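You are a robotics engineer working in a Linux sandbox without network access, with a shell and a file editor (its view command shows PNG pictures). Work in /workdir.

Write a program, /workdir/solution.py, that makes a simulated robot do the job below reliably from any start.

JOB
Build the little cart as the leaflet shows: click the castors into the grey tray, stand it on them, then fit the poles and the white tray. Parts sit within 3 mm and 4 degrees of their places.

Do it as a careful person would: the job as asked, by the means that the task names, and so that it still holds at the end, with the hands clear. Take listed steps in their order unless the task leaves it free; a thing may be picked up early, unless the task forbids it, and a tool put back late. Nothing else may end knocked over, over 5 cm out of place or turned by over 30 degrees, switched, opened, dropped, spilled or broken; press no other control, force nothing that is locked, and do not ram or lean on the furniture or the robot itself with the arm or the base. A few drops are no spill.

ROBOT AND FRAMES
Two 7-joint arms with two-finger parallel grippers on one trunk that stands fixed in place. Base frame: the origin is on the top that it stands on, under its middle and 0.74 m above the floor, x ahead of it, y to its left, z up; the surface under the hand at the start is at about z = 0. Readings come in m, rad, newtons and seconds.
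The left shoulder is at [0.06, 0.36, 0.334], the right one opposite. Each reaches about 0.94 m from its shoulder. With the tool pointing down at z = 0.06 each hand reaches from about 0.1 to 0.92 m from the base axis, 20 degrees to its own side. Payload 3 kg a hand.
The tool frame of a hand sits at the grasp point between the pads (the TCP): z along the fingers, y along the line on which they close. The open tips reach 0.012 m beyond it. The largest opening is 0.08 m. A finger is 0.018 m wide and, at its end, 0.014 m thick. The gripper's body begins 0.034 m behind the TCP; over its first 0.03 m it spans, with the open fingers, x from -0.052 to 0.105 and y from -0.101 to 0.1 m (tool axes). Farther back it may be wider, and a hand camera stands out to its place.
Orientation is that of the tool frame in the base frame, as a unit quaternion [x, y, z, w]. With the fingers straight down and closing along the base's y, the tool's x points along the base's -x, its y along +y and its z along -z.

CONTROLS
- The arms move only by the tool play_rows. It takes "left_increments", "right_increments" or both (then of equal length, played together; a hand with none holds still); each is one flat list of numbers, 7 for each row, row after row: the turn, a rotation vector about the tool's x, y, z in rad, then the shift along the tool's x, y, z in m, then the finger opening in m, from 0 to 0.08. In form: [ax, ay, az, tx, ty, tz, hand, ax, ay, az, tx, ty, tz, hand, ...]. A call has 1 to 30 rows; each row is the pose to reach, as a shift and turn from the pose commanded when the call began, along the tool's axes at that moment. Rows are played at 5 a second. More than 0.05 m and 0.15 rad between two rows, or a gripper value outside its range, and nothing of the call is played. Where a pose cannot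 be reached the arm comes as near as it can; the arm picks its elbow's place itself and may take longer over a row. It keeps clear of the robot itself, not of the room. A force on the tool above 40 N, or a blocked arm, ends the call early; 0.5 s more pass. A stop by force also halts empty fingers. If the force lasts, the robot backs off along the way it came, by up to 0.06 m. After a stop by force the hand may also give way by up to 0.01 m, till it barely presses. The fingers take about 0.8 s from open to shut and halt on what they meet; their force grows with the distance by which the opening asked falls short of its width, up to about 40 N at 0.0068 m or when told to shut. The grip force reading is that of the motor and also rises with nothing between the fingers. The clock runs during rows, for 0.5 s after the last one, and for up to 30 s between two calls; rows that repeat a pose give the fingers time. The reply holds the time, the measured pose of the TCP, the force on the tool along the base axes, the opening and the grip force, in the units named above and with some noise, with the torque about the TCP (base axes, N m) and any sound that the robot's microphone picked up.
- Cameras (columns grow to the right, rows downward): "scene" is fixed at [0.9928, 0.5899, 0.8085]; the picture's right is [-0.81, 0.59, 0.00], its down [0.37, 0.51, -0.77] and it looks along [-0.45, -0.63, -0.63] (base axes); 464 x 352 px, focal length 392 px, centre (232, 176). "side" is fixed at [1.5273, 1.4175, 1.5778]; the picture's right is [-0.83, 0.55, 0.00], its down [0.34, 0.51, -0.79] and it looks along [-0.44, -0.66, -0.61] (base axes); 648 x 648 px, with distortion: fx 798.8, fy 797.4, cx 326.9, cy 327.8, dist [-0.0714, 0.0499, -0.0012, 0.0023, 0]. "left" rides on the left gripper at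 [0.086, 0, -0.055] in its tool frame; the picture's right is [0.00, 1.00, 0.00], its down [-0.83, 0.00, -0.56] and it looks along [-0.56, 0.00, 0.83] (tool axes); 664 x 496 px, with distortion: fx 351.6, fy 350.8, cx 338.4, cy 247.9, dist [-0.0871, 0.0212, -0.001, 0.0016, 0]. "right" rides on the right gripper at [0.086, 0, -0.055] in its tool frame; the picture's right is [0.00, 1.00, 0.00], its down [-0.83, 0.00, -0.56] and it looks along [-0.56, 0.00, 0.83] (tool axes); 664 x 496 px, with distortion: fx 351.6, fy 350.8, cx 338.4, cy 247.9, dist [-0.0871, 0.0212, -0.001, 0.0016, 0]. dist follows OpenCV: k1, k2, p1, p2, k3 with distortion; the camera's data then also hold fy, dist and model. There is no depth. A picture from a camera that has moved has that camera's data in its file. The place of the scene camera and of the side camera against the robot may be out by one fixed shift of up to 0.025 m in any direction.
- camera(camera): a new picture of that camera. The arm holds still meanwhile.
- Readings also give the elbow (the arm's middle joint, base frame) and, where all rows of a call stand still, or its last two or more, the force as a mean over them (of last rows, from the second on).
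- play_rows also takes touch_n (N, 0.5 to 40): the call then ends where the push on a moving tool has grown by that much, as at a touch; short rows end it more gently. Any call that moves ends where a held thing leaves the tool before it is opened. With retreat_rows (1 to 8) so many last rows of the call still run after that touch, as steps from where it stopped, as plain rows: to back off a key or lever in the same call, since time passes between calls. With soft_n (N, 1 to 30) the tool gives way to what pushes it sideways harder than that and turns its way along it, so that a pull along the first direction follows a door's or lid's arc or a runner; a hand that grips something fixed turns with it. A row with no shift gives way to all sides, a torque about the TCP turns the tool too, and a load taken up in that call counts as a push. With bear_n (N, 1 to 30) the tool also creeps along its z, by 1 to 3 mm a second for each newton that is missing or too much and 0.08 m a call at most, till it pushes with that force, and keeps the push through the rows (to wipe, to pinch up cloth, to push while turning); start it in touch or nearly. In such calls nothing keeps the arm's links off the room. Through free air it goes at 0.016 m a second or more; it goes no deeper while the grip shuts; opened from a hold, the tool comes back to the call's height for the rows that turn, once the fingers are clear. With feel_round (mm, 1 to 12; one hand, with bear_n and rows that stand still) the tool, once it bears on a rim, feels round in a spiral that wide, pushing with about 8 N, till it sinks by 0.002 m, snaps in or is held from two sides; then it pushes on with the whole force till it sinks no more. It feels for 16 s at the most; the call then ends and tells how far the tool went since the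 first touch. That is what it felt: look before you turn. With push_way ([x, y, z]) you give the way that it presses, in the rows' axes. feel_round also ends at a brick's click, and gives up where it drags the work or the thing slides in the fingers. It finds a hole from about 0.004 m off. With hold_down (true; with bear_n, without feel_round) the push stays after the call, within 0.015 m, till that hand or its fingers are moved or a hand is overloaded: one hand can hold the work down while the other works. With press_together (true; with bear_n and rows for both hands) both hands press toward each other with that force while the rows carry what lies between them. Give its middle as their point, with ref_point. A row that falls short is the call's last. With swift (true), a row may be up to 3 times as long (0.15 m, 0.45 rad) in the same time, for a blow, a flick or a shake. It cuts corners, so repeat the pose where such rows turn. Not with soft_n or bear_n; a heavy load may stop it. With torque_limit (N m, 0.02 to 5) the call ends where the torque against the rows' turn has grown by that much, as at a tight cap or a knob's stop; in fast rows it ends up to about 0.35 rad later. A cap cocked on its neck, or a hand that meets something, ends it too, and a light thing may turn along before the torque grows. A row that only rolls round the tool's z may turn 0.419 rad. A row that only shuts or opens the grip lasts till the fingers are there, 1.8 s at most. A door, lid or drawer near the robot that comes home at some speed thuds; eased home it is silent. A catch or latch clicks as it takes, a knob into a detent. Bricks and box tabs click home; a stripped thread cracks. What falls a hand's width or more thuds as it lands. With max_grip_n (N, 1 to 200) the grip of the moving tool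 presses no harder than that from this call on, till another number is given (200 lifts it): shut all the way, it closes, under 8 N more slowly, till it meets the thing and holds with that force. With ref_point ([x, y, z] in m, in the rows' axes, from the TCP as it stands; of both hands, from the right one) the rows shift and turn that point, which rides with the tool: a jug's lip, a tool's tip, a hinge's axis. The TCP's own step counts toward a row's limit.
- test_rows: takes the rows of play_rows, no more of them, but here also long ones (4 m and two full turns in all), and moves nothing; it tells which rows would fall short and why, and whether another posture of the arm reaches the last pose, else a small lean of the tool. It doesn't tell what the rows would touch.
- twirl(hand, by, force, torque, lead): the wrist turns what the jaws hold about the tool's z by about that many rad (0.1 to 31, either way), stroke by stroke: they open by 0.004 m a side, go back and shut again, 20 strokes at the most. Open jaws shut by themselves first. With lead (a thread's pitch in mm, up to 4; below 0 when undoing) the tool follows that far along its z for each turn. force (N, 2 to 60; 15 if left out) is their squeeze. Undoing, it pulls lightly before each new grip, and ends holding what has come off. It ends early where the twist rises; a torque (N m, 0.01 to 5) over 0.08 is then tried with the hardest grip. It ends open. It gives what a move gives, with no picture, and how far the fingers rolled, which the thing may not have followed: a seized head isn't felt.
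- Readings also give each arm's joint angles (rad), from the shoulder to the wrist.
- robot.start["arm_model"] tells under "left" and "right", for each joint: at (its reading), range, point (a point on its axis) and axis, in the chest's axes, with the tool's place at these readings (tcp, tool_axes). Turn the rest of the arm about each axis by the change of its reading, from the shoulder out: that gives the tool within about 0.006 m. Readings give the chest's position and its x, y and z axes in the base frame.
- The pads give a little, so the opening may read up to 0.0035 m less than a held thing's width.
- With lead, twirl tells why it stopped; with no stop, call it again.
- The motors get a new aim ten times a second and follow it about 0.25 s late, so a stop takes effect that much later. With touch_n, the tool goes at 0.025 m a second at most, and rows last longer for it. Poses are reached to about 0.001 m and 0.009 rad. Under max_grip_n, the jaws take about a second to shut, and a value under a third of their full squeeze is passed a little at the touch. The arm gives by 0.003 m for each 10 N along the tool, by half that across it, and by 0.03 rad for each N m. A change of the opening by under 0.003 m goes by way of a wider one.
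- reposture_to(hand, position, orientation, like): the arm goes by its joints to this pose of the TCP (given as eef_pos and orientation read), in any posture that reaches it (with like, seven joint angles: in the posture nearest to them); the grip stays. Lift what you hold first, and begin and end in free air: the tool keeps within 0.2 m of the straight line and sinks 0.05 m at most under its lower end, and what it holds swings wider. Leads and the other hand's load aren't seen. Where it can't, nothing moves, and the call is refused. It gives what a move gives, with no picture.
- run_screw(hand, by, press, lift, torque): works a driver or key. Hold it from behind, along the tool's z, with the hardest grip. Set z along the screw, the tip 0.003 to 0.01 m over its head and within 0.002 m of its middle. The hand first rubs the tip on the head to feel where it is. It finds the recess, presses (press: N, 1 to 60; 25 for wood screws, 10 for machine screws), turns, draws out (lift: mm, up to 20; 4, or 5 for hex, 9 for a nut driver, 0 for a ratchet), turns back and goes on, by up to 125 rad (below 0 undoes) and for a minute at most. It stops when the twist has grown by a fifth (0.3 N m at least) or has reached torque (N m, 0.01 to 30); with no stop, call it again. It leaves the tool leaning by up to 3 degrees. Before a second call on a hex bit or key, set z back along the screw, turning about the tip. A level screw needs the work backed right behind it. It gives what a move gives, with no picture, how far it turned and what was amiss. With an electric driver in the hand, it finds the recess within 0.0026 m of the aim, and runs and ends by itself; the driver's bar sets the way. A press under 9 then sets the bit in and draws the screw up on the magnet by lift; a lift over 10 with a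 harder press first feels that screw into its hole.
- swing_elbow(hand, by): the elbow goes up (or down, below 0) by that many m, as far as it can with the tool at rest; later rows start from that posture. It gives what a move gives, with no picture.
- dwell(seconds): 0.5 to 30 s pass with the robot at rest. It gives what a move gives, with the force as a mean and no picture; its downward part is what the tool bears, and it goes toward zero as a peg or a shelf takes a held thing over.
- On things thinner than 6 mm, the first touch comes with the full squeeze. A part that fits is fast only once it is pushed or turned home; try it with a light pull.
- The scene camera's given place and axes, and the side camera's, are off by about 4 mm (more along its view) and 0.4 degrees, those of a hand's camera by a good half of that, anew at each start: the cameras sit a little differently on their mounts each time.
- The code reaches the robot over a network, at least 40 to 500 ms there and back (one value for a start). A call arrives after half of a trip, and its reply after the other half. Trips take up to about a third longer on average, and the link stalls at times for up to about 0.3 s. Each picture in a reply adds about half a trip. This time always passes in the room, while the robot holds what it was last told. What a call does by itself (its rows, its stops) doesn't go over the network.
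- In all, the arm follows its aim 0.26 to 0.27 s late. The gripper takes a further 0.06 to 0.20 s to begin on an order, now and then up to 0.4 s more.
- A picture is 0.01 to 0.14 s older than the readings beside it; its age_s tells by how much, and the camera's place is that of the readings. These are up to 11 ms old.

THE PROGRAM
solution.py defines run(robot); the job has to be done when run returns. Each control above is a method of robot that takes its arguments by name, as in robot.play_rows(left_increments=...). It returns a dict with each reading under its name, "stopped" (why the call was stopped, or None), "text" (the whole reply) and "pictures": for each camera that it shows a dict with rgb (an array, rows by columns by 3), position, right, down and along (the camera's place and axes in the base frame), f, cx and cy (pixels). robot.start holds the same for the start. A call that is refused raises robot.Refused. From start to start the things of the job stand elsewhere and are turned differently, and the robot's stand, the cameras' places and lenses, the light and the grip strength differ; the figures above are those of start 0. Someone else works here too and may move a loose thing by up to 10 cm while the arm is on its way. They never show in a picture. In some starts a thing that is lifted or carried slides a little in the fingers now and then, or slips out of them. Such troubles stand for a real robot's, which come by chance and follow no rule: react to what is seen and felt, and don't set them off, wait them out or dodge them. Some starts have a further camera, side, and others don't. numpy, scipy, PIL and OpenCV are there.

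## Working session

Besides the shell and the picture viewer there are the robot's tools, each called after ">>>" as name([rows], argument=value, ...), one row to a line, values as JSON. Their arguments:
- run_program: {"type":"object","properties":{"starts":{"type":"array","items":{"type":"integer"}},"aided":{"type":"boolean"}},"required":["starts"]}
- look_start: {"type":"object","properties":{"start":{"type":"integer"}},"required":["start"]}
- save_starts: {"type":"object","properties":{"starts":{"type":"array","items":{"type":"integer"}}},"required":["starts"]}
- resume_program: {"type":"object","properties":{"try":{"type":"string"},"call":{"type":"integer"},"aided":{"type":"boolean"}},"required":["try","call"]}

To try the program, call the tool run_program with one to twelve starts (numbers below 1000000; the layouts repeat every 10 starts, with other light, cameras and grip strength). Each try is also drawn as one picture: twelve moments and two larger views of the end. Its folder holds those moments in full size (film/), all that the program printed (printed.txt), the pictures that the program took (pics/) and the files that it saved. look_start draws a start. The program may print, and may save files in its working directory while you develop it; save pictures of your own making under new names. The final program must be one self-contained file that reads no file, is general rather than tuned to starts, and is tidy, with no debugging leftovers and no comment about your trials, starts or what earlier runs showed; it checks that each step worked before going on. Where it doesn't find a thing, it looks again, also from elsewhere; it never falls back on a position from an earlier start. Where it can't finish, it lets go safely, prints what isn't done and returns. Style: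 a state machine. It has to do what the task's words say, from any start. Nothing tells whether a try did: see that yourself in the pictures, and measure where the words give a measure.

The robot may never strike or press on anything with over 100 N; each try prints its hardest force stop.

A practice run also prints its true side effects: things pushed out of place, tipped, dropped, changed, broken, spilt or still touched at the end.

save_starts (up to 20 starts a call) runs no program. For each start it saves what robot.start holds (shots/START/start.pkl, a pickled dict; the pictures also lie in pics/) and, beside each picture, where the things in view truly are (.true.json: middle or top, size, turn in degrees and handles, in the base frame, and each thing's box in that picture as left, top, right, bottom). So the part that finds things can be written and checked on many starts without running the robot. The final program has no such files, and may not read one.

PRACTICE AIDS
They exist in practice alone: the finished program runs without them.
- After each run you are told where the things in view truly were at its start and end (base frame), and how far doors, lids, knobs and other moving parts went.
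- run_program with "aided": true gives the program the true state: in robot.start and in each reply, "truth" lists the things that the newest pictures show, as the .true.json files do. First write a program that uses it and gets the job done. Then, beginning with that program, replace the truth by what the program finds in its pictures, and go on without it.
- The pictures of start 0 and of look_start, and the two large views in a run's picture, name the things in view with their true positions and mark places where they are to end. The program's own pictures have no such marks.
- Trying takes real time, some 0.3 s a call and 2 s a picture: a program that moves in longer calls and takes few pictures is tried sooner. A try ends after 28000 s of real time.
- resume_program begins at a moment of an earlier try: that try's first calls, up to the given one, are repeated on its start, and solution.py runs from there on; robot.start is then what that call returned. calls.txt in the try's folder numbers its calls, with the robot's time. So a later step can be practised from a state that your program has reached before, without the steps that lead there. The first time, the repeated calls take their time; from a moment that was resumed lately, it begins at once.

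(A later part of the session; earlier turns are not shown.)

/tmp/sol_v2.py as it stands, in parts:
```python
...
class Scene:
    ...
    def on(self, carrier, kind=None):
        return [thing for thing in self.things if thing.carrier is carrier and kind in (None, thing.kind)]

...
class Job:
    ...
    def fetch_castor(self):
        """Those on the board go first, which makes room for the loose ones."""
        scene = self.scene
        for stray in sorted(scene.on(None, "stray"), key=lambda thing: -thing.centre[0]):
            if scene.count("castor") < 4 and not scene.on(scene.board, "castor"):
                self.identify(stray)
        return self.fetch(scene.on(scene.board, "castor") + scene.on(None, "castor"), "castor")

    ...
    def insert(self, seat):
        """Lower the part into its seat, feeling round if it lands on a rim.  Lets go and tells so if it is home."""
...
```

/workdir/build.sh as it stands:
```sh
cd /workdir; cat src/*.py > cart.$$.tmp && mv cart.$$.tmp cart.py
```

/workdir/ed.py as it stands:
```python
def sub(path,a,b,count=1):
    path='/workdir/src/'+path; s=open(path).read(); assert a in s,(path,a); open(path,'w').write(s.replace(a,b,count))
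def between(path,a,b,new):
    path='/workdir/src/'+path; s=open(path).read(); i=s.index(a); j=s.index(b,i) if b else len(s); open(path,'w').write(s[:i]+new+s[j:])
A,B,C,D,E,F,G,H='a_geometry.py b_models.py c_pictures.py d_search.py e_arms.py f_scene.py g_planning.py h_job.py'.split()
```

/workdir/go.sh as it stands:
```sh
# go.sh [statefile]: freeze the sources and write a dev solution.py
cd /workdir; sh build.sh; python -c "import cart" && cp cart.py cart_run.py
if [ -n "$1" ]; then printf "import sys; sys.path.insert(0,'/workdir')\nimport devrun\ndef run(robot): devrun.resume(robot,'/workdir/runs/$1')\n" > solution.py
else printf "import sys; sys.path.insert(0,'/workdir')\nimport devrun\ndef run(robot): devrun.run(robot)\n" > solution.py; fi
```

```bash
cd /workdir && cat > /tmp/e.py <<'E'
import sys; sys.path.insert(0,'/workdir')
from ed import *
sub(H,'''        """Those on the board go first, which makes room for the loose ones."""''','''        """Those on the board go first, which makes room for the loose ones, unless they are hemmed in themselves."""''')
sub(H,'''< 4 and not scene.on(scene.board, "castor"):''','''< 4 and (self.hemmed_in or not scene.on(scene.board, "castor")):''')
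E
python /tmp/e.py; sh go.sh
```

```text
(no output)
```

>>> run_program(starts=[90,99,94,86])

```text
start 90: the program ran to its end; ended at 1087 s after 465 calls; force stops 0; side effects: none; picture: runs/044_start90/film.png
truly, at the start (base frame, m): grey cart tray middle [0.459, -0.073, 0.021], turned 84.0 degrees; cart pole middle [0.465, -0.443, 0.099], turned 0.0 degrees; cart pole middle [0.465, -0.363, 0.099], turned 0.0 degrees; cart pole middle [0.395, -0.443, 0.099], turned 0.0 degrees; cart pole middle [0.395, -0.363, 0.099], turned 0.0 degrees; white cart tray middle [0.488, 0.26, 0.021], turned 114.0 degrees; castor middle [0.615, -0.443, 0.043], turned 90.0 degrees; castor middle [0.615, -0.363, 0.043], turned 90.0 degrees; castor middle [0.566, -0.53, 0.021], turned -118.0 degrees; castor middle [0.535, -0.363, 0.043], turned 90.0 degrees; cart parts board middle [0.51, -0.403, 0.02], turned 90.0 degrees
truly, at the end (base frame, m): grey cart tray middle [0.482, -0.038, 0.068], turned -172.0 degrees; cart pole middle [0.35, 0.023, 0.155], turned -90.0 degrees; cart pole middle [0.37, -0.132, 0.155], turned 87.0 degrees; cart pole middle [0.614, -0.099, 0.155], turned -81.0 degrees; cart pole middle [0.593, 0.055, 0.155], turned -84.0 degrees; white cart tray middle [0.482, -0.038, 0.245], turned -172.0 degrees; castor middle [0.613, -0.089, 0.029], turned -172.0 degrees; castor middle [0.592, 0.066, 0.029], turned -172.0 degrees; castor middle [0.369, -0.122, 0.029], turned -172.0 degrees; castor middle [0.348, 0.033, 0.029], turned -172.0 degrees; cart parts board middle [0.51, -0.403, 0.02], turned 90.0 degrees
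place: the right arm stopped: stopped in row 9 (right hand): the held thing left the tool;; place: the right arm stopped: stopped in row 10 (right hand): the held thing left the tool; fetch_pole: there is no way to take a pole; place: the pole does not go home; The cart is built. | t 1087.1 calls 465

start 99: the program ran to its end; ended at 645 s after 287 calls; force stops 0; side effects: none; picture: runs/044_start99/film.png
truly, at the start (base frame, m): grey cart tray middle [0.474, -0.077, 0.021], turned 87.0 degrees; cart pole middle [0.465, -0.443, 0.099], turned 0.0 degrees; cart pole middle [0.465, -0.363, 0.099], turned 0.0 degrees; cart pole middle [0.395, -0.443, 0.099], turned 0.0 degrees; cart pole middle [0.395, -0.363, 0.099], turned 0.0 degrees; white cart tray middle [0.513, 0.248, 0.021], turned -100.0 degrees; castor middle [0.615, -0.443, 0.043], turned 90.0 degrees; castor middle [0.615, -0.363, 0.043], turned 90.0 degrees; castor middle [0.535, -0.443, 0.043], turned 90.0 degrees; castor middle [0.366, -0.599, 0.021], turned 131.0 degrees; cart parts board middle [0.51, -0.403, 0.02], turned 90.0 degrees
truly, at the end (base frame, m): grey cart tray middle [0.479, -0.089, 0.068], turned -90.0 degrees; cart pole middle [0.401, -0.212, 0.155], turned 0.0 degrees; cart pole middle [0.401, 0.034, 0.155], turned 0.0 degrees; cart pole middle [0.557, -0.212, 0.155], turned 0.0 degrees; cart pole middle [0.557, 0.034, 0.155], turned 0.0 degrees; white cart tray middle [0.479, -0.088, 0.245], turned -90.0 degrees; castor middle [0.547, 0.034, 0.029], turned -91.0 degrees; castor middle [0.391, 0.034, 0.029], turned -90.0 degrees; castor middle [0.391, -0.212, 0.029], turned -90.0 degrees; castor middle [0.547, -0.212, 0.029], turned -90.0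 degrees; cart parts board middle [0.51, -0.403, 0.02], turned 90.0 degrees
place: the right arm stopped: stopped in row 9 (right hand): the held thing left the tool;; The cart is built. | t 645.3 calls 287

start 94: the program ran to its end; ended at 493 s after 227 calls; force stops 0; side effects: none; picture: runs/044_start94/film.png
truly, at the start (base frame, m): grey cart tray middle [0.468, -0.078, 0.021], turned 91.0 degrees; cart pole middle [0.465, -0.443, 0.099], turned 0.0 degrees; cart pole middle [0.465, -0.363, 0.099], turned 0.0 degrees; cart pole middle [0.395, -0.443, 0.099], turned 0.0 degrees; cart pole middle [0.395, -0.363, 0.099], turned 0.0 degrees; white cart tray middle [0.512, 0.326, 0.021], turned 25.0 degrees; castor middle [0.615, -0.443, 0.043], turned 90.0 degrees; castor middle [0.615, -0.363, 0.043], turned 90.0 degrees; castor middle [0.535, -0.443, 0.043], turned 90.0 degrees; castor middle [0.535, -0.363, 0.043], turned 90.0 degrees; cart parts board middle [0.51, -0.403, 0.02], turned 90.0 degrees; cart leaflet middle [0.201, -0.009, 0.133], turned 91.0 degrees
truly, at the end (base frame, m): grey cart tray middle [0.479, -0.069, 0.068], turned -90.0 degrees; cart pole middle [0.402, 0.054, 0.155], turned 0.0 degrees; cart pole middle [0.4, -0.192, 0.155], turned 0.0 degrees; cart pole middle [0.558, 0.053, 0.155], turned 0.0 degrees; cart pole middle [0.556, -0.193, 0.155], turned 0.0 degrees; white cart tray middle [0.479, -0.069, 0.245], turned 90.0 degrees; castor middle [0.548, 0.053, 0.029], turned -90.0 degrees; castor middle [0.392, 0.054, 0.029], turned -90.0 degrees; castor middle [0.546, -0.193, 0.029], turned -91.0 degrees; castor middle [0.39, -0.192, 0.029], turned -90.0 degrees; cart parts board middle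 [0.51, -0.403, 0.02], turned 90.0 degrees
The cart is built. | t 493.0 calls 227

start 86: the program ran to its end; ended at 703 s after 345 calls; force stops 0; side effects: none; picture: runs/044_start86/film.png
truly, at the start (base frame, m): grey cart tray middle [0.5, -0.093, 0.021], turned 90.0 degrees; cart pole middle [0.465, -0.443, 0.099], turned 0.0 degrees; cart pole middle [0.465, -0.363, 0.099], turned 0.0 degrees; cart pole middle [0.395, -0.443, 0.099], turned 0.0 degrees; cart pole middle [0.395, -0.363, 0.099], turned 0.0 degrees; white cart tray middle [0.446, 0.237, 0.021], turned 9.0 degrees; castor middle [0.615, -0.443, 0.043], turned 90.0 degrees; castor middle [0.615, -0.363, 0.043], turned 90.0 degrees; castor middle [0.365, -0.616, 0.021], turned 133.0 degrees; castor middle [0.535, -0.363, 0.043], turned 90.0 degrees; cart parts board middle [0.51, -0.403, 0.02], turned 90.0 degrees; cart leaflet middle [0.17, -0.046, 0.133], turned 90.0 degrees
truly, at the end (base frame, m): grey cart tray middle [0.479, -0.071, 0.068], turned -90.0 degrees; cart pole middle [0.402, 0.053, 0.155], turned 0.0 degrees; cart pole middle [0.4, -0.193, 0.155], turned 0.0 degrees; cart pole middle [0.558, 0.051, 0.155], turned 15.0 degrees; cart pole middle [0.556, -0.195, 0.155], turned -1.0 degrees; white cart tray middle [0.479, -0.071, 0.245], turned -90.0 degrees; castor middle [0.548, 0.051, 0.029], turned -90.0 degrees; castor middle [0.392, 0.053, 0.029], turned -90.0 degrees; castor middle [0.546, -0.194, 0.029], turned -90.0 degrees; castor middle [0.39, -0.193, 0.029], turned -91.0 degrees; cart parts board middle [0.51, -0.403, 0.02], turned 90.0 degrees
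fetch_castor: the castor has slipped out of the fingers; place: the right arm stopped: stopped in row 14 (right hand): the held thing left the tool; The cart is built. | t 703.4 calls 345
```

```bash
cd /workdir && grep -v "fit \|high \|axle" runs/044_start90/trace.txt | cut -c1-200 | sed -n '/fetch_pole/,$p' | head -110
```

```text
== fetch_pole call 167 pic 46 t 400 real 434 cpu 61
plan right pole [ 0.4643 -0.3626  0.0988] tilts 1 0 (0.036, 0.016, 0.0, False) [ 0.4026 -0.1909  0.1549]
== place call 175 pic 48 t 416 real 448 cpu 61
  [176] play_ r 418.7  stopped in row 10 (right hand): the held thing left the tool; the comm [0.4027, -0.1893, 0.2726] F [-0.6, 0.8, 0.0] [0.0, -0.02, -0.02] g 0.0 
place: the right arm stopped: stopped in row 10 (right hand): the held thing left the tool; the commanded pose is now the measured one
== recover call 176 pic 48 t 419 real 452 cpu 62
== survey call 178 pic 48 t 422 real 455 cpu 62
== take_stock call 188 pic 52 t 442 real 477 cpu 62
    things boa@-[ 510. -402.    0.] cas@gr cas@gr cas@gr gre@-[481. -68.  89.] whi@-[487. 260.  40.] cas@gr pol@bo pol@bo pol@bo str@-[ 499. -277.   21.]
== seek_pole call 188 pic 52 t 442 real 478 cpu 63
pole guess [ 0.4929 -0.2791  0.0082] [0.9678 0.2516 0.0082] 3.7153807059169455
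== fetch_pole call 204 pic 58 t 468 real 518 cpu 66
plan right pole [ 0.4655 -0.4431  0.099 ] tilts 1 0 (0.036, 0.016, 0.0, False) [ 0.4025 -0.1907  0.155 ]
== place call 212 pic 60 t 482 real 536 cpu 67
    hold 1 0.96 [ 0.1  0.2 -0.9] 1.1 [0. 0. 0.]
  miss [-0.1 -0.3 28.6]
  [217] play_ r 492.1 {'touch_n': 6.0} stopped in row 16 (right hand): the force on the tool changed by as mu [0.4052, -0.1919, 0.2228] F [-0.5, -0.1, 0.3] [0.01, 0.06, 0.01] g 0.0147 
== fetch_pole call 219 pic 61 t 495 real 556 cpu 68
plan right pole [ 0.3946 -0.3629  0.0993] tilts 0 0 (0.036, 0.016, 0.0, False) [0.4015 0.0545 0.1559]
== place call 227 pic 63 t 508 real 574 cpu 69
    hold 1 0.96 [-1.1 -0.2 -1. ] 0.8 [0. 0. 0.]
  miss [ 0.7 -0.6 29.1]
== fetch_pole call 234 pic 64 t 522 real 595 cpu 69
plan right pole [ 0.3956 -0.4433  0.0989] tilts 0 0 (0.036, 0.016, 0.0, False) [0.5588 0.0554 0.1558]
== place call 242 pic 66 t 536 real 616 cpu 70
    hold 1 0.9 [-1.2 -0.1 -0.8] 0.4 [0. 0. 0.]
  miss [-0.3 -0.  29.1]
== fetch_pole call 249 pic 67 t 551 real 639 cpu 70
fetch_pole: there is no way to take a pole
== recover call 250 pic 67 t 558 real 644 cpu 71
== survey call 250 pic 67 t 558 real 644 cpu 71
== take_stock call 259 pic 71 t 574 real 665 cpu 71
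    things boa@-[ 510. -402.    0.] cas@gr cas@gr cas@gr gre@-[480. -68.  89.] whi@-[487. 260.  40.] cas@gr pol@gr pol@gr pol@gr str@-[ 499. -277.   21.]
== seek_pole call 259 pic 71 t 574 real 666 cpu 72
pole guess [ 0.4996 -0.2776  0.009 ] [-0.9681 -0.2503  0.0074] 3.656934672587844
== fetch_pole call 274 pic 77 t 599 real 697 cpu 75
== make_room call 276 pic 77 t 608 real 702 cpu 75
plan right grey tray [ 0.4803 -0.0677  0.0891] tilts 0 0 (0.036, 0.0035, 0.0, False) [ 0.48   -0.03    0.0891]
== place call 283 pic 78 t 626 real 726 cpu 76
== lay_down call 284 pic 78 t 630 real 736 cpu 77
  [285] play_ r 631.8 {'touch_n': 6} stopped in row 7 (right hand): the force on the tool changed by as muc [0.48, 0.0641, 0.0917] F [-2.9, -8.5, -10.6] [0.51, -0.14, 0.43] g 0.0045 ['the right forear
  laid [ 0.4805 -0.0284  0.103 ] [-0.0041 -0.0013  1.    ]
  [286] play_ r 633.8   [0.4798, 0.0643, 0.0915] F [0.6, -1.2, 0.7] [0.01, -0.01, 0.0] g 0.0354 ['the right forearm leant on something, up to 25 N', 'hardest press of base, trunk or arm so far: 39 N']
  [287] play_ r 635.0   [0.4805, 0.0623, 0.1364] F [-0.3, -0.1, -0.3] [-0.02, -0.01, -0.03] g 0.0354 ['hardest press of base, trunk or arm so far: 39 N']
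== survey call 287 pic 78 t 635 real 743 cpu 77
  [288] play_ r 641.6   [0.4543, -0.4251, 0.3787] F [-0.1, 1.1, -1.1] [-0.05, -0.02, 0.01] g 0.0354 ['hardest press of base, trunk or arm so far: 39 N']
  [289] play_ r 643.0   [0.449, -0.511, 0.38] F [0.0, 0.7, 0.1] [-0.04, -0.01, 0.0] g 0.0354 ['hardest press of base, trunk or arm so far: 39 N']
  [290] play_ l 646.8   [0.5637, 0.0499, 0.3875] F [0.5, -0.1, 0.4] [-0.01, 0.0, 0.01] g 0.0396 ['hardest press of base, trunk or arm so far: 39 N']
  [292] play_ l 649.8   [0.5647, 0.3194, 0.3894] F [-0.3, -0.4, 0.9] [-0.01, -0.01, 0.02] g 0.0396 ['hardest press of base, trunk or arm so far: 39 N']
  [294] play_ l 652.9   [0.4508, 0.4292, 0.3809] F [-0.4, -0.4, 0.1] [0.03, 0.0, -0.01] g 0.0396 ['hardest press of base, trunk or arm so far: 39 N']
  [295] play_ r 655.8   [0.5647, -0.5307, 0.3873] F [-0.7, -0.1, -0.2] [0.04, -0.03, -0.01] g 0.0354 ['hardest press of base, trunk or arm so far: 39 N']
  [297] play_ r 659.0   [0.5646, -0.2498, 0.3868] F [0.3, 0.1, 0.5] [-0.01, -0.01, -0.02] g 0.0354 ['hardest press of base, trunk or arm so far: 39 N']
== take_stock call 298 pic 82 t 659 real 765 cpu 77
    things boa@-[ 510. -402.    0.] cas@gr cas@gr cas@gr gre@-[481. -36.  89.] whi@-[487. 261.  40.] cas@gr pol@gr pol@gr pol@gr str@-[ 498. -277.   21.]
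== seek_pole call 298 pic 82 t 659 real 766 cpu 78
  [299] play_ r 663.4   [0.4498, -0.1912, 0.3828] F [-0.1, 0.2, -0.5] [0.01, -0.01, -0.01] g 0.0354 ['hardest press of base, trunk or arm so far: 39 N']
  [301] play_ r 667.8   [0.4132, -0.3261, 0.3831] F [0.6, 0.1, 0.1] [0.01, -0.02, 0.01] g 0.0354 ['hardest press of base, trunk or arm so far: 39 N']
  [303] play_ r 671.9   [0.5476, -0.3625, 0.3822] F [-0.1, 0.1, 0.0] [0.0, -0.01, 0.0] g 0.0354 ['hardest press of base, trunk or arm so far: 39 N']
  [305] play_ r 673.0   [0.5475, -0.3625, 0.3822] F [0.0, 0.2, -0.2] [0.01, -0.01, 0.0] g 0.0354 ['hardest press of base, trunk or arm so far: 39 N']
  [306] repos r 674.6   [0.5438, -0.3334, 0.461] F [0.2, 0.7, -0.2] [0.0, 0.03, 0.01] g 0.0354 ['hardest press of base, trunk or arm so far: 39 N']
  [307] repos r 676.2   [0.5582, -0.2779, 0.4529] F [0.0, 0.2, 0.2] [0.03, -0.02, -0.01] g 0.0354 ['hardest press of base, trunk or arm so far: 39 N']
  [308] repos r 677.8   [0.5832, -0.228, 0.3821] F [1.2, 0.8, -0.4] [0.01, 0.01, -0.01] g 0.0354 ['hardest press of base, trunk or arm so far: 39 N']
  [309] repos r 678.6   [0.583, -0.2281, 0.3823] F [-0.7, -0.1, 0.0] [0.01, 0.02, -0.03] g 0.0354 ['hardest press of base, trunk or arm so far: 39 N']
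pole guess [ 0.4922 -0.2794  0.008 ] [-0.9682 -0.2501  0.0018] 3.697939840415629
  [311] play_ r 682.9   [0.4663, -0.2945, 0.3337] F [-0.6, 0.8, -0.3] [0.01, -0.01, -0.01] g 0.0354 ['hardest press of base, trunk or arm so far: 39 N']
  [313] play_ r 685.2   [0.5748, -0.2328, 0.321] F [0.7, 0.2, 0.4] [-0.02, -0.03, -0.01] g 0.0354 ['hardest press of base, trunk or arm so far: 39 N']
== fetch_pole call 314 pic 88 t 685 real 792 cpu 80
plan right pole [ 0.496  -0.2783  0.0082] tilts 30 60 (0.03, 0.016, 2.0, False) [ 0.3694 -0.1299  0.1546]
  [315] play_ r 692.6   [0.5694, -0.2609, 0.1565] F [-0.1, -0.6, 0.3] [-0.03, -0.03, -0.01] g 0.0294 ['hardest press of base, trunk or arm so far: 39 N']
  [317] play_ r 693.7   [0.5694, -0.2608, 0.1569] F [-0.1, 0.3, 0.3] [-0.02, -0.01, -0.02] g 0.0294 ['hardest press of base, trunk or arm so far: 39 N']
  [318] repos r 695.1   [0.5667, -0.2601, 0.1566] F [-0.7, -0.6, -0.2] [0.04, 0.03, -0.03] g 0.0294 ['hardest press of base, trunk or arm so far: 39 N']
  [319] repos r 695.9   [0.5675, -0.2598, 0.1378] F [0.5, -0.4, 0.3] [0.03, -0.01, 0.0] g 0.0294 ['hardest press of base, trunk or arm so far: 39 N']
  [320] repos r 696.8   [0.5671, -0.2598, 0.0983] F [-0.6, 0.4, 0.4] [-0.02, 0.03, -0.04] g 0.0294 ['hardest press of base, trunk or arm so far: 39 N']
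  [321] repos r 697.7   [0.5671, -0.2602, 0.0591] F [0.2, -0.8, 0.4] [0.0, 0.0, 0.02] g 0.0294 ['hardest press of base, trunk or arm so far: 39 N']
  [323] play_ r 698.7   [0.5669, -0.2603, 0.0616] F [0.1, -0.2, 0.0] [0.03, 0.0, 0.01] g 0.0294 ['hardest press of base, trunk or arm so far: 39 N']
  [324] play_ r 701.1 {'touch_n': 4}  [0.5667, -0.2595, 0.0166] F [-0.3, -0.3, -0.9] [-0.02, -0.03, 0.02] g 0.0294 ['hardest press of base, trunk or arm so far: 39 N']
  [325] play_ r 702.5   [0.5673, -0.2593, 0.0166] F [0.3, 0.1, -0.9] [0.0, -0.01, -0.05] g 0.0145 ['hardest press of base, trunk or arm so far: 39 N']
  [326] play_ r 704.3   [0.5668, -0.2592, 0.0619] F [0.1, 0.5, 0.0] [0.03, -0.03, 0.01] g 0.0145 ['hardest press of base, trunk or arm so far: 39 N']
== place call 326 pic 90 t 704 real 807 cpu 82
  [327] play_ r 711.2   [0.456, -0.1908, 0.248] F [0.4, 0.4, -1.0] [-0.06, -0.02, -0.02] g 0.0145 ['hardest press of base, trunk or arm so far: 39 N']
  [328] play_ r 716.2   [0.3727, -0.139, 0.278] F [0.6, -1.4, -0.8] [0.04, -0.02, -0.03] g 0.0145 ['hardest press of base, trunk or arm so far: 39 N']
  [330] play_ l 720.9   [0.3702, 0.1005, 0.3042] F [0.3, 0.0, 0.5] [0.02, 0.02, 0.0] g 0.0396 ['hardest press of base, trunk or arm so far: 39 N']
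  [332] play_ l 723.6   [0.3691, -0.0002, 0.3838] F [0.0, 0.2, -0.2] [-0.01, 0.0, 0.05] g 0.0396 ['hardest press of base, trunk or arm so far: 39 N']
    hold 1 0.74 [-1.1 -0.2 -2.3] 1.6 [ 0.4  0.1 -0.9]
    hold 5 0.79 [1.3 0.3 2.4] 1.8 [ 0.2  0.7 -1. ]
  [334] play_ r 725.5   [0.371, -0.1388, 0.2773] F [-0.1, 0.4, -1.0] [-0.01, -0.02, 0.01] g 0.0145 ['hardest press of base, trunk or arm so far: 39 N']
  [335] play_ r 726.9 {'touch_n': 3}  [0.3719, -0.1387, 0.2575] F [-0.7, 0.4, -0.7] [0.0, -0.01, 0.02] g 0.0145 ['hardest press of base, trunk or arm so far: 39 N']
  miss [ 0.8  0.3 29.2]
  [336] play_ r 728.6 {'touch_n': 6.0} stopped in row 6 (right hand): the force on the tool changed by as muc [0.3722, -0.1391, 0.2521] F [1.0, -0.2, 0.9] [0.04, 0.02, 0.0] g 0.0145 ['hardest press of
  [337] play_ r 745.8 {'bear_n': 6.0, 'feel_round': 3, 'push_way': [-0.8503926558948465, 0.008191631381488063, 0.5260848106298254]}  [0.3705, -0.1393, 0.251] F [0.0, -1.2, 6.2] [-0.09, -0.1, -0.02] g 
  felt [-0.6 -0.3 22.7] False
  [338] play_ r 747.2   [0.3698, -0.1392, 0.276] F [0.4, 0.3, -0.4] [-0.02, -0.01, 0.0] g 0.0144 ['hardest press of base, trunk or arm so far: 39 N']
== place call 338 pic 93 t 747 real 864 cpu 83
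  [339] play_ l 751.2   [0.4515, 0.4308, 0.3808] F [0.0, -0.7, -0.4] [-0.02, -0.01, -0.02] g 0.0396 ['hardest press of base, trunk or arm so far: 39 N']
  [340] play_ r 752.1   [0.3702, -0.1382, 0.2761] F [0.4, -0.2, -0.4] [0.03, -0.01, -0.03] g 0.0144 ['hardest press of base, trunk or arm so far: 39 N']
  [342] play_ l 757.0   [0.3695, 0.1026, 0.3024] F [-0.7, -0.1, -0.5] [-0.03, -0.02, -0.02] g 0.0396 ['hardest press of base, trunk or arm so far: 39 N']
  [344] play_ l 759.7   [0.3697, -0.0002, 0.3815] F [0.2, 0.6, 0.1] [-0.01, 0.01, 0.03] g 0.0396 ['hardest press of base, trunk or arm so far: 39 N']
    hold 1 0.81 [1.7 0.  0.8] 0.9 [-0.   0.4 -1.1]
  [346] play_ r 761.1   [0.3705, -0.1395, 0.2759] F [0.0, -0.8, 0.3] [0.01, -0.02, -0.04] g 0.0144 ['hardest press of base, trunk or arm so far: 39 N']
  [347] play_ r 762.5 {'touch_n': 3}  [0.3708, -0.1394, 0.2563] F [-0.6, -0.2, -0.8] [0.01, 0.01, -0.01] g 0.0144 ['hardest press of base, trunk or arm so far: 39 N']
  miss [-0.3  0.8 28.8]
  [348] play_ r 764.1 {'touch_n': 6.0} stopped in row 5 (right hand): the force on the tool changed by as muc [0.3708, -0.1398, 0.2514] F [-0.4, 0.1, 0.6] [0.0, -0.05, -0.02] g 0.0144 ['hardest press 
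  [349] play_ r 781.1 {'bear_n': 6.0, 'feel_round': 3, 'push_way': [-0.8424423277822031, 0.004931079664719885, 0.5387639639157796]}  [0.37, -0.1371, 0.2507] F [-1.8, -0.5, 4.5] [-0.16, 0.15, 0.04] g 0
  felt [-1.1  3.1 23.2] False
  [350] play_ r 782.5   [0.371, -0.1407, 0.2748] F [0.0, 0.0, -0.6] [0.03, -0.01, 0.0] g 0.0144 ['hardest press of base, trunk or arm so far: 39 N']
== place call 350 pic 96 t 782 real 905 cpu 84
  [351] play_ l 786.5   [0.4499, 0.4305, 0.379] F [0.3, 0.1, 0.2] [0.01, 0.01, -0.04] g 0.0396 ['hardest press of base, trunk or arm so far: 39 N']
  [352] play_ r 787.4   [0.371, -0.1405, 0.2756] F [-0.2, -0.4, -0.6] [0.01, 0.01, 0.01] g 0.0144 ['hardest press of base, trunk or arm so far: 39 N']
  [354] play_ l 792.3   [0.3701, 0.1003, 0.3031] F [-0.7, -0.1, 0.1] [0.0, -0.03, -0.04] g 0.0396 ['hardest press of base, trunk or arm so far: 39 N']
  [356] play_ l 795.0   [0.3694, 0.0003, 0.3814] F [-0.9, 0.2, -0.5] [0.03, 0.01, 0.01] g 0.0396 ['hardest press of base, trunk or arm so far: 39 N']
```

View /workdir/runs/044_start90/film.png

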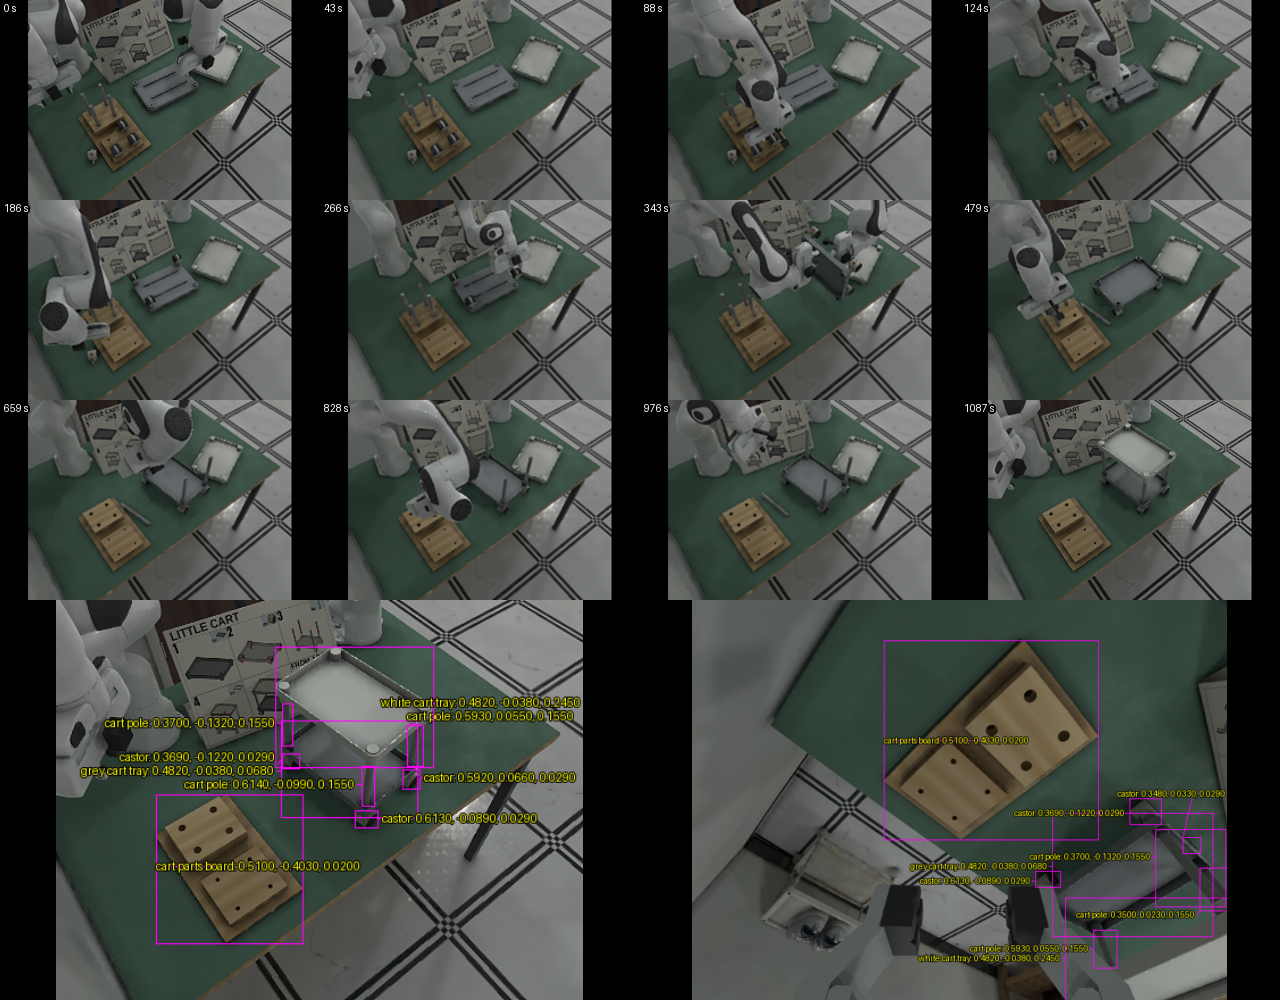

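```bash
cd /workdir && grep -H "leant\|struck\|bumped" runs/03[3-9]_*/trace.txt runs/04*/trace.txt | sed 's/play_.*g 0\.[0-9]*//' | cut -c1-260; echo; cat runs/03[3-9]_*/trace.txt runs/04*/trace.txt | grep -o "'[a-z][^']\{12,\}'" | sed 's/[0-9.]\+/N/g' | sort | uniq -c | sort -rn | head -20; grep -v "fit \|high \|axle\|^  \[" runs/044_start90/trace.txt | cut -c1-200 | sed -n '/call 350/,$p' | head -50; cat devrig.py
```

```text
runs/035_start5/trace.txt:  [226] repos r 765.1   [0.5079, -0.2692, 0.1635] F [0.6, -1.0, -1.3] [0.04, -0.01, -0.02] g 0.0578 ['the right upper arm leant on something, up to 5 N']
runs/041_start63/trace.txt:  [157]  ['the right upper arm leant on something, up to 4 N']
runs/041_start70/trace.txt:  [119]  ['the right upper arm leant on something, up to 4 N']
runs/044_start90/trace.txt:  [129]  ['the right upper arm leant on something, up to 4 N']
runs/044_start90/trace.txt:  [285]  ['the right forearm leant on something, up to 40 N', 'hardest press of base, trunk or arm so far: 39 N']
runs/044_start90/trace.txt:  [286]  ['the right forearm leant on something, up to 25 N', 'hardest press of base, trunk or arm so far: 39 N']

    140 'hardest press of base, trunk or arm so far: N N'
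     10 'the right tool went since the first touch: [-N, N, -N]'
     10 'the right tool went since the first touch: [-N, -N, -N]'
      4 'the right upper arm leant on something, up to N N'
      3 'the right tool went since the first touch: [N, N, -N]'
      3 'the right tool went since the first touch: [N, -N, -N]'
      2 'the right forearm leant on something, up to N N'
      2 'heard: thud, thud'
      1 'the right tool went since the first touch: [N, N, N]'
      1 'the right tool went since the first touch: [-N, -N, N]'
== place call 350 pic 96 t 782 real 905 cpu 84
    hold 1 0.78 [ 1.6 -0.2  1.2] 1.4 [-0.2  0.2 -1. ]
    hold 5 0.78 [ 1.6 -0.2  1.2] 1.4 [-0.2  0.2 -1. ]
  miss [ 0.8  0.4 28.9]
  felt [-0.8  2.6 22.4] False
place: the pole does not go home
== recover call 362 pic 99 t 818 real 952 cpu 85
== set_down call 363 pic 99 t 819 real 953 cpu 85
  miss [ 0.1 -0.2 34.4]
  felt [ 0.4  2.8 26.5] False
  miss [ 1.1 -0.2 34.2]
  felt [-2.   0.9 25.6] False
  miss [-0.6 -0.5 34.4]
  felt [-0.6  2.2 24.8] False
  miss [ 0.6  0.3 34.4]
  felt [-2.8  0.9 24. ] False
== lay_down call 389 pic 99 t 929 real 1042 cpu 85
  laid [ 0.4582 -0.2484  0.0457] [ 0.8242  0.1251 -0.5524]
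== survey call 392 pic 99 t 934 real 1046 cpu 85
== take_stock call 402 pic 103 t 955 real 1059 cpu 86
    things boa@-[ 511. -402.    0.] cas@gr cas@gr cas@gr gre@-[481. -37.  89.] whi@-[487. 261.  40.] cas@gr pol@gr pol@gr pol@gr str@-[ 450. -249.   21.]
== seek_pole call 402 pic 103 t 955 real 1059 cpu 86
pole guess [ 0.4536 -0.2502  0.009 ] [-0.9886 -0.1506 -0.0003] 3.727264237521723
== fetch_pole call 414 pic 109 t 979 real 1077 cpu 89
plan right pole [ 0.4491 -0.2509  0.0086] tilts 30 60 (0.03, 0.016, 2.0, False) [ 0.3704 -0.1312  0.1551]
== place call 429 pic 111 t 999 real 1089 cpu 90
    hold 1 0.85 [-0.2 -0.3 -1. ] 0.3 [ 0.2  0.3 -0.9]
  miss [ 0.5 -0.2 28.3]
== fetch_white_tray call 441 pic 114 t 1028 real 1115 cpu 91
plan left white tray [0.4872 0.2606 0.0402] tilts 0 0 (0.036, 0.0035, 0.0, False) [ 0.4817 -0.0372  0.265 ]
== place call 451 pic 116 t 1051 real 1130 cpu 91
    hold 1 0.65 [ 0.1  0.1 -0.1] 0.9 [0. 0. 0.]
    hold 5 0.65 [ 0.1  0.1 -0.1] 0.9 [0. 0. 0.]
    hold 75 0.65 [ 0.1  0.1 -0.1] 0.9 [0. 0. 0.]
  miss [ 0.4 -0.4 24.7]
== inspect call 459 pic 117 t 1071 real 1151 cpu 95
  gaps [0.1206 0.9476 1.1545 0.3275] [0.0006 0.0007 0.1776]
== finish call 464 pic 119 t 1081 real 1157 cpu 95
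The cart is built.
"""dev wrapper: logs pictures, prints calls"""
import sys,os,pickle,time,atexit
sys.path.insert(0,'/workdir')
import numpy as np
np.set_printoptions(precision=4,suppress=True,linewidth=200)
class Spy:
    def __init__(s,robot,verbose=True,start=None):
        s._r=robot; s.Refused=robot.Refused; s.start=dict(robot.start); s.verbose=verbose; s.tag=''; s.n=0
        s.first=start
        s.rd=robot.start; s.f=open('log.pks','wb'); s.truth=robot.start.get('truth'); s.calls=0
    def camera(s,camera):
        r=s._r.camera(camera=camera); s.truth=r.get('truth'); s.calls+=1
        pickle.dump(dict(rd={k:v for k,v in s.rd.items() if k not in('pictures','arm_model')},pic=r['pictures'][camera],cam=camera,tag=s.tag,truth=r.get('truth'),call=s.calls),s.f); s.f.flush(); s.n+=1
        return r
    def __getattr__(s,name):
        def call(**kw):
            r=getattr(s._r,name)(**kw); s.calls+=1
            if name=='test_rows': return r
            s.rd=r
            h=kw.get('hand') or ('left' if 'left_increments' in kw else 'right')
            extra=[l for l in r['text'].split('\n') if not l.startswith(('left','right','chest','t:','stops so far'))]
            opts={k:v for k,v in kw.items() if 'increments' not in k and k not in('hand','position','orientation','like')}
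            if s.verbose or r['stopped'] or extra:
                print(f'  [{s.calls}]',name[:5],h[0],r['t'],opts or '',(r['stopped'] or '')[:70],r[h+'_eef_pos'],'F',r[h+'_wrist_force'],r[h+'_torque'],'g',r[h+'_grip_width'],[e[:150] for e in extra if e!=r['stopped']] or '')
            return r
        return call
    def tell(s,name):
        r=s.camera('scene'); out=[t for t in r['truth'] if name in t['name']]
        for t in out: print('   T',t['name'],t['centre'],t['yaw'],t['tilt'],t['foot_top_z'])
        return out
def resumed(robot,path,verbose=True):
    import cart
    st=pickle.load(open(path,'rb')); spy=Spy(robot,verbose); spy.start=st['start']; rig=cart.Rig(spy)
    rig.call('dwell',seconds=0.5)
    for a,l in zip((rig.left,rig.right),st['lens']):
        a.lens=l; a.aim=a.tool; a.opening=0 if a.read('finger_force')>5 else min(0.08,a.width)
    return spy,rig,st
def cam(pos,yaw,pitch):
    import cart
    T=cart.tool([0,0,0],yaw,pitch); return cart.shifted(T,np.array(pos)-T[:3,:3]@cart.CAMERA_AT)
def desc(T): return f"{np.round(T[:3,3]*1000,2)} yaw {np.degrees(np.arctan2(T[1,0],T[0,0])):.2f} z {np.round(T[:3,2],4)}"
```

```bash
cd /workdir && cat t71.py; for s in "041_start63 157" "041_start70 119" "044_start90 129"; do set -- $s; grep -B7 -A3 "^  \[$2\]" runs/$1/trace.txt | cut -c1-170; echo; done; grep "fit " runs/044_start90/trace.txt | sed -n '/pic8[0-9]/,$p' | cut -c1-150 | head -30
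```

```text
from t7 import *
run,call=sys.argv[1],int(sys.argv[2]); ks=[int(a) for a in sys.argv[3:]]
job,pics=pictures(run,call); part=job.part; side=part.holder.side
hand=pics[ks[0]].tool; T=hand@part.local; P=[pics[k] for k in ks]
g=job.scene.grey
print(job.grasp, seat_frame(job.seat), T)
ims=[]
for p in P:
    c=p.project(T[:3,3]+float(os.environ.get("DZ",-0.02))*Z); r=float(os.environ.get("R",0.075))*350/np.linalg.norm(p.eye-T[:3,3]); sc=300/r
    M=np.array([[sc,0,300-sc*c[0]],[0,sc,300-sc*c[1]]]); im=cv2.warpAffine(p.rgb[...,::-1].astype(np.uint8),M,(600,600),flags=cv2.INTER_CUBIC)
    for m,F,col in ((part.model,T,(0,255,0)),(g.model,g.frame,(0,0,255))):
        e=m.seen_from(apply(inverse(F),p.eye)); 
        for q in p.project(apply(F,e[:,:3])): cv2.circle(im,tuple(int(round(v)) for v in M@np.r_[q,1]),1,col,-1)
    ims.append(im)
cv2.imwrite('v/a.png',np.hstack(ims))
    hold 75 0.72 [ 1.4  0.7 -0.4] 0.5 [ 1.4 -1.6  0.5]
    axle 0.5
    fit grey tray pic39 [0.87] moved 3.1 0.3 -> [492.24 -89.29   1.03] yaw 90.17 z [-0.0015  0.0004 -1.    ]
  miss [-0.1  0.  16.4]
  [154] play_ r 417.1 {'touch_n': 10.0}  [0.5602, 0.0327, 0.0703] F [2.3, 0.4, 5.1] [-0.07, 0.25, 0.02] g 0.0355 ['heard: snap']
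  high 0.4 True [2.3 0.4 5.1]
== fetch_grey_tray call 156 pic 40 t 421 real 439 cpu 58
  [157] play_ r 426.8   [0.5571, -0.1258, 0.3772] F [0.6, -0.1, 0.5] [0.01, -0.03, 0.02] g 0.0564 ['the right upper arm leant on something, up to 4 N']
plan left grey tray [ 0.4922 -0.0893  0.001 ] tilts 0 90 (0.03, 0.004, 0, True) [ 0.52 -0.04  0.14]
    fit grey tray pic40 [0.93] moved 3.8 0.2 -> [489.08 -91.09  -0.04] yaw 89.93 z [-0.0017  0.0004 -1.    ]
    fit grey tray pic40 [0.92] moved 0.2 0.0 -> [489.1  -91.23  -0.15] yaw 89.93 z [-0.0017  0.0005 -1.    ]

    hold 5 0.78 [-1.8 -0.3 -0.3] 5.2 [ 0.2 -1.2  0.5]
    axle 5.2
    fit grey tray pic33 [0.81] moved 1.6 0.2 -> [457.7  -72.56   0.45] yaw 82.78 z [-0.0003  0.0002 -1.    ]
  miss [ 0.3 -0.3 16.7]
  [116] play_ r 294.3 {'touch_n': 10.0} stopped in row 10 (right hand): the force on the tool changed by as mu [0.5392, 0.0414, 0.0712] F [0.3, -0.2, 0.5] [-0.22, -0.35, 
  high 0.0 True [ 0.3 -0.2  0.5]
== fetch_grey_tray call 118 pic 34 t 297 real 326 cpu 36
  [119] play_ r 303.8   [0.5398, -0.1187, 0.4796] F [0.5, -0.6, -0.1] [0.02, 0.01, -0.01] g 0.0568 ['the right upper arm leant on something, up to 4 N']
plan left grey tray [ 0.4577 -0.0726  0.0005] tilts 0 90 (0.03, 0.004, 0, True) [ 0.52 -0.04  0.14]
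    fit grey tray pic34 [0.94] moved 0.3 0.1 -> [457.82 -72.29   0.31] yaw 82.90 z [ 0.      0.0003 -1.    ]
    fit grey tray pic34 [0.94] moved 0.0 0.0 -> [457.83 -72.32   0.28] yaw 82.91 z [ 0.0003  0.0004 -1.    ]

    hold 75 0.74 [ 0.2  0.5 -0.9] 0.6 [ 0.9 -1.7  0.8]
    axle 0.6
    fit grey tray pic37 [0.83] moved 2.0 0.1 -> [460.39 -73.18   0.58] yaw 84.04 z [-0.     -0.0001 -1.    ]
  miss [ 0.1  0.1 16.8]
  [126] play_ r 292.0 {'touch_n': 10.0} stopped in row 10 (right hand): the force on the tool changed by as mu [0.5396, 0.0417, 0.0707] F [0.9, 0.7, 0.4] [-0.04, 0.37, 0.
  high 1.0 True [0.9 0.7 0.4]
== fetch_grey_tray call 128 pic 38 t 295 real 298 cpu 47
  [129] play_ r 299.8   [0.5394, -0.1179, 0.3792] F [0.0, 0.0, -0.9] [-0.02, 0.03, 0.02] g 0.0564 ['the right upper arm leant on something, up to 4 N']
plan left grey tray [ 0.4604 -0.0732  0.0006] tilts 0 90 (0.03, 0.004, 0, True) [ 0.52 -0.04  0.14]
    fit grey tray pic38 [0.92] moved 2.1 0.3 -> [458.62 -72.79  -0.39] yaw 83.73 z [ 0.     -0.0001 -1.    ]
    fit grey tray pic38 [0.92] moved 0.2 0.0 -> [458.63 -72.91  -0.51] yaw 83.73 z [ 0.0001 -0.0001 -1.    ]

    fit board pic81 [0.92] moved 0.6 0.0 -> [ 510.24 -402.25    0.41] yaw 0.28 z [-0.0002  0.0016  1.    ]
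    fit grey tray pic81 [0.34, 0.7] moved 6.4 7.6 -> [481.11 -36.32  88.61] yaw -172.44 z [-0.0002 -0.0003  1.    ]
    fit white tray pic81 [0.89] moved 0.3 0.0 -> [487.47 260.52  40.03] yaw -65.54 z [-0.0008  0.0004  1.    ]
pole fit [ 0.496  -0.2783  0.0081] [-0.9676 -0.2527  0.0022] 0.8151510810439789
    fit pole pic88 [0.9] moved 1.7 0.4 -> [ 494.62 -278.48    7.18] yaw -0.04 z [-0.9679 -0.251   0.0097]
    fit pole pic88 [0.92] moved 1.1 0.3 -> [ 493.88 -278.66    6.33] yaw 4.91 z [-0.9678 -0.2511  0.0148]
    fit pole pic89 [0.86] moved 1.9 0.7 -> [ 492.56 -279.35    7.56] yaw -34.67 z [-0.9683 -0.2499  0.0022]
    fit pole pic89 [0.74] moved 1.2 0.3 -> [ 493.58 -278.98    7.95] yaw -124.02 z [-0.9682 -0.2501 -0.0028]
    fit grey tray pic92 [0.65, 0.65] moved 1.4 0.2 -> [481.17 -36.07  87.22] yaw -172.65 z [ 0.0005 -0.0002  1.    ]
    fit grey tray pic95 [0.63, 0.63] moved 0.8 0.1 -> [481.1  -36.86  87.15] yaw -172.55 z [ 0.0008 -0.0001  1.    ]
    fit grey tray pic98 [0.67, 0.67] moved 0.5 0.2 -> [481.22 -37.1   87.58] yaw -172.40 z [ 0.0011 -0.0003  1.    ]
    fit board pic102 [0.83] moved 0.9 0.0 -> [ 511.06 -401.89    0.14] yaw 0.28 z [-0.0001  0.0016  1.    ]
    fit grey tray pic102 [0.79] moved 1.4 0.4 -> [481.39 -36.93  88.98] yaw -172.04 z [0.0005 0.0002 1.    ]
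    fit white tray pic102 [0.94] moved 0.3 0.0 -> [487.22 260.55  40.25] yaw -65.54 z [-0.0013  0.0008  1.    ]
pole fit [ 0.4491 -0.2509  0.0086] [-0.9883 -0.1523  0.0009] 0.8226010110137695
    fit pole pic109 [0.91] moved 1.5 0.3 -> [ 448.21 -251.      7.39] yaw -6.27 z [-0.9885 -0.151   0.0057]
    fit pole pic109 [0.92] moved 1.2 0.3 -> [ 447.41 -251.14    6.48] yaw 0.95 z [-0.9885 -0.1508  0.0112]
    fit pole pic110 [0.89] moved 1.9 0.5 -> [ 445.88 -251.62    7.45] yaw -19.74 z [-0.9885 -0.151   0.0028]
    fit pole pic110 [0.79] moved 0.1 0.0 -> [ 445.87 -251.58    7.42] yaw -22.61 z [-0.9886 -0.1507  0.0025]
    fit grey tray pic113 [0.68, 0.68] moved 1.0 0.2 -> [481.61 -37.13  87.98] yaw -172.21 z [ 0.0007 -0.0004  1.    ]
    fit white tray pic114 [0.85] moved 0.3 0.1 -> [486.98 260.59  40.21] yaw -65.43 z [-0.0012  0.0008  1.    ]
    fit white tray pic114 [0.85] moved 0.0 0.0 -> [487.   260.57  40.2 ] yaw -65.43 z [-0.0011  0.0007  1.    ]
    fit white tray pic115 [0.76] moved 0.9 0.0 -> [486.46 261.1   39.79] yaw -65.43 z [-0.0008  0.0005  1.    ]
    fit white tray pic115 [0.72] moved 1.2 0.1 -> [487.2  260.15  39.69] yaw -65.33 z [-0.0011 -0.      1.    ]
    fit grey tray pic116 [0.87] moved 0.7 0.2 -> [482.06 -36.6   88.2 ] yaw -172.01 z [ 0.0005 -0.0002  1.    ]
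    fit grey tray pic118 [0.82] moved 1.1 0.0 -> [482.16 -37.36  88.99] yaw -172.00 z [0.0003 0.0002 1.    ]
    fit white tray pic118 [0.84] moved 1.1 0.2 -> [481.71 -38.06 266.62] yaw 7.88 z [-0.0029 -0.0015  1.    ]
```

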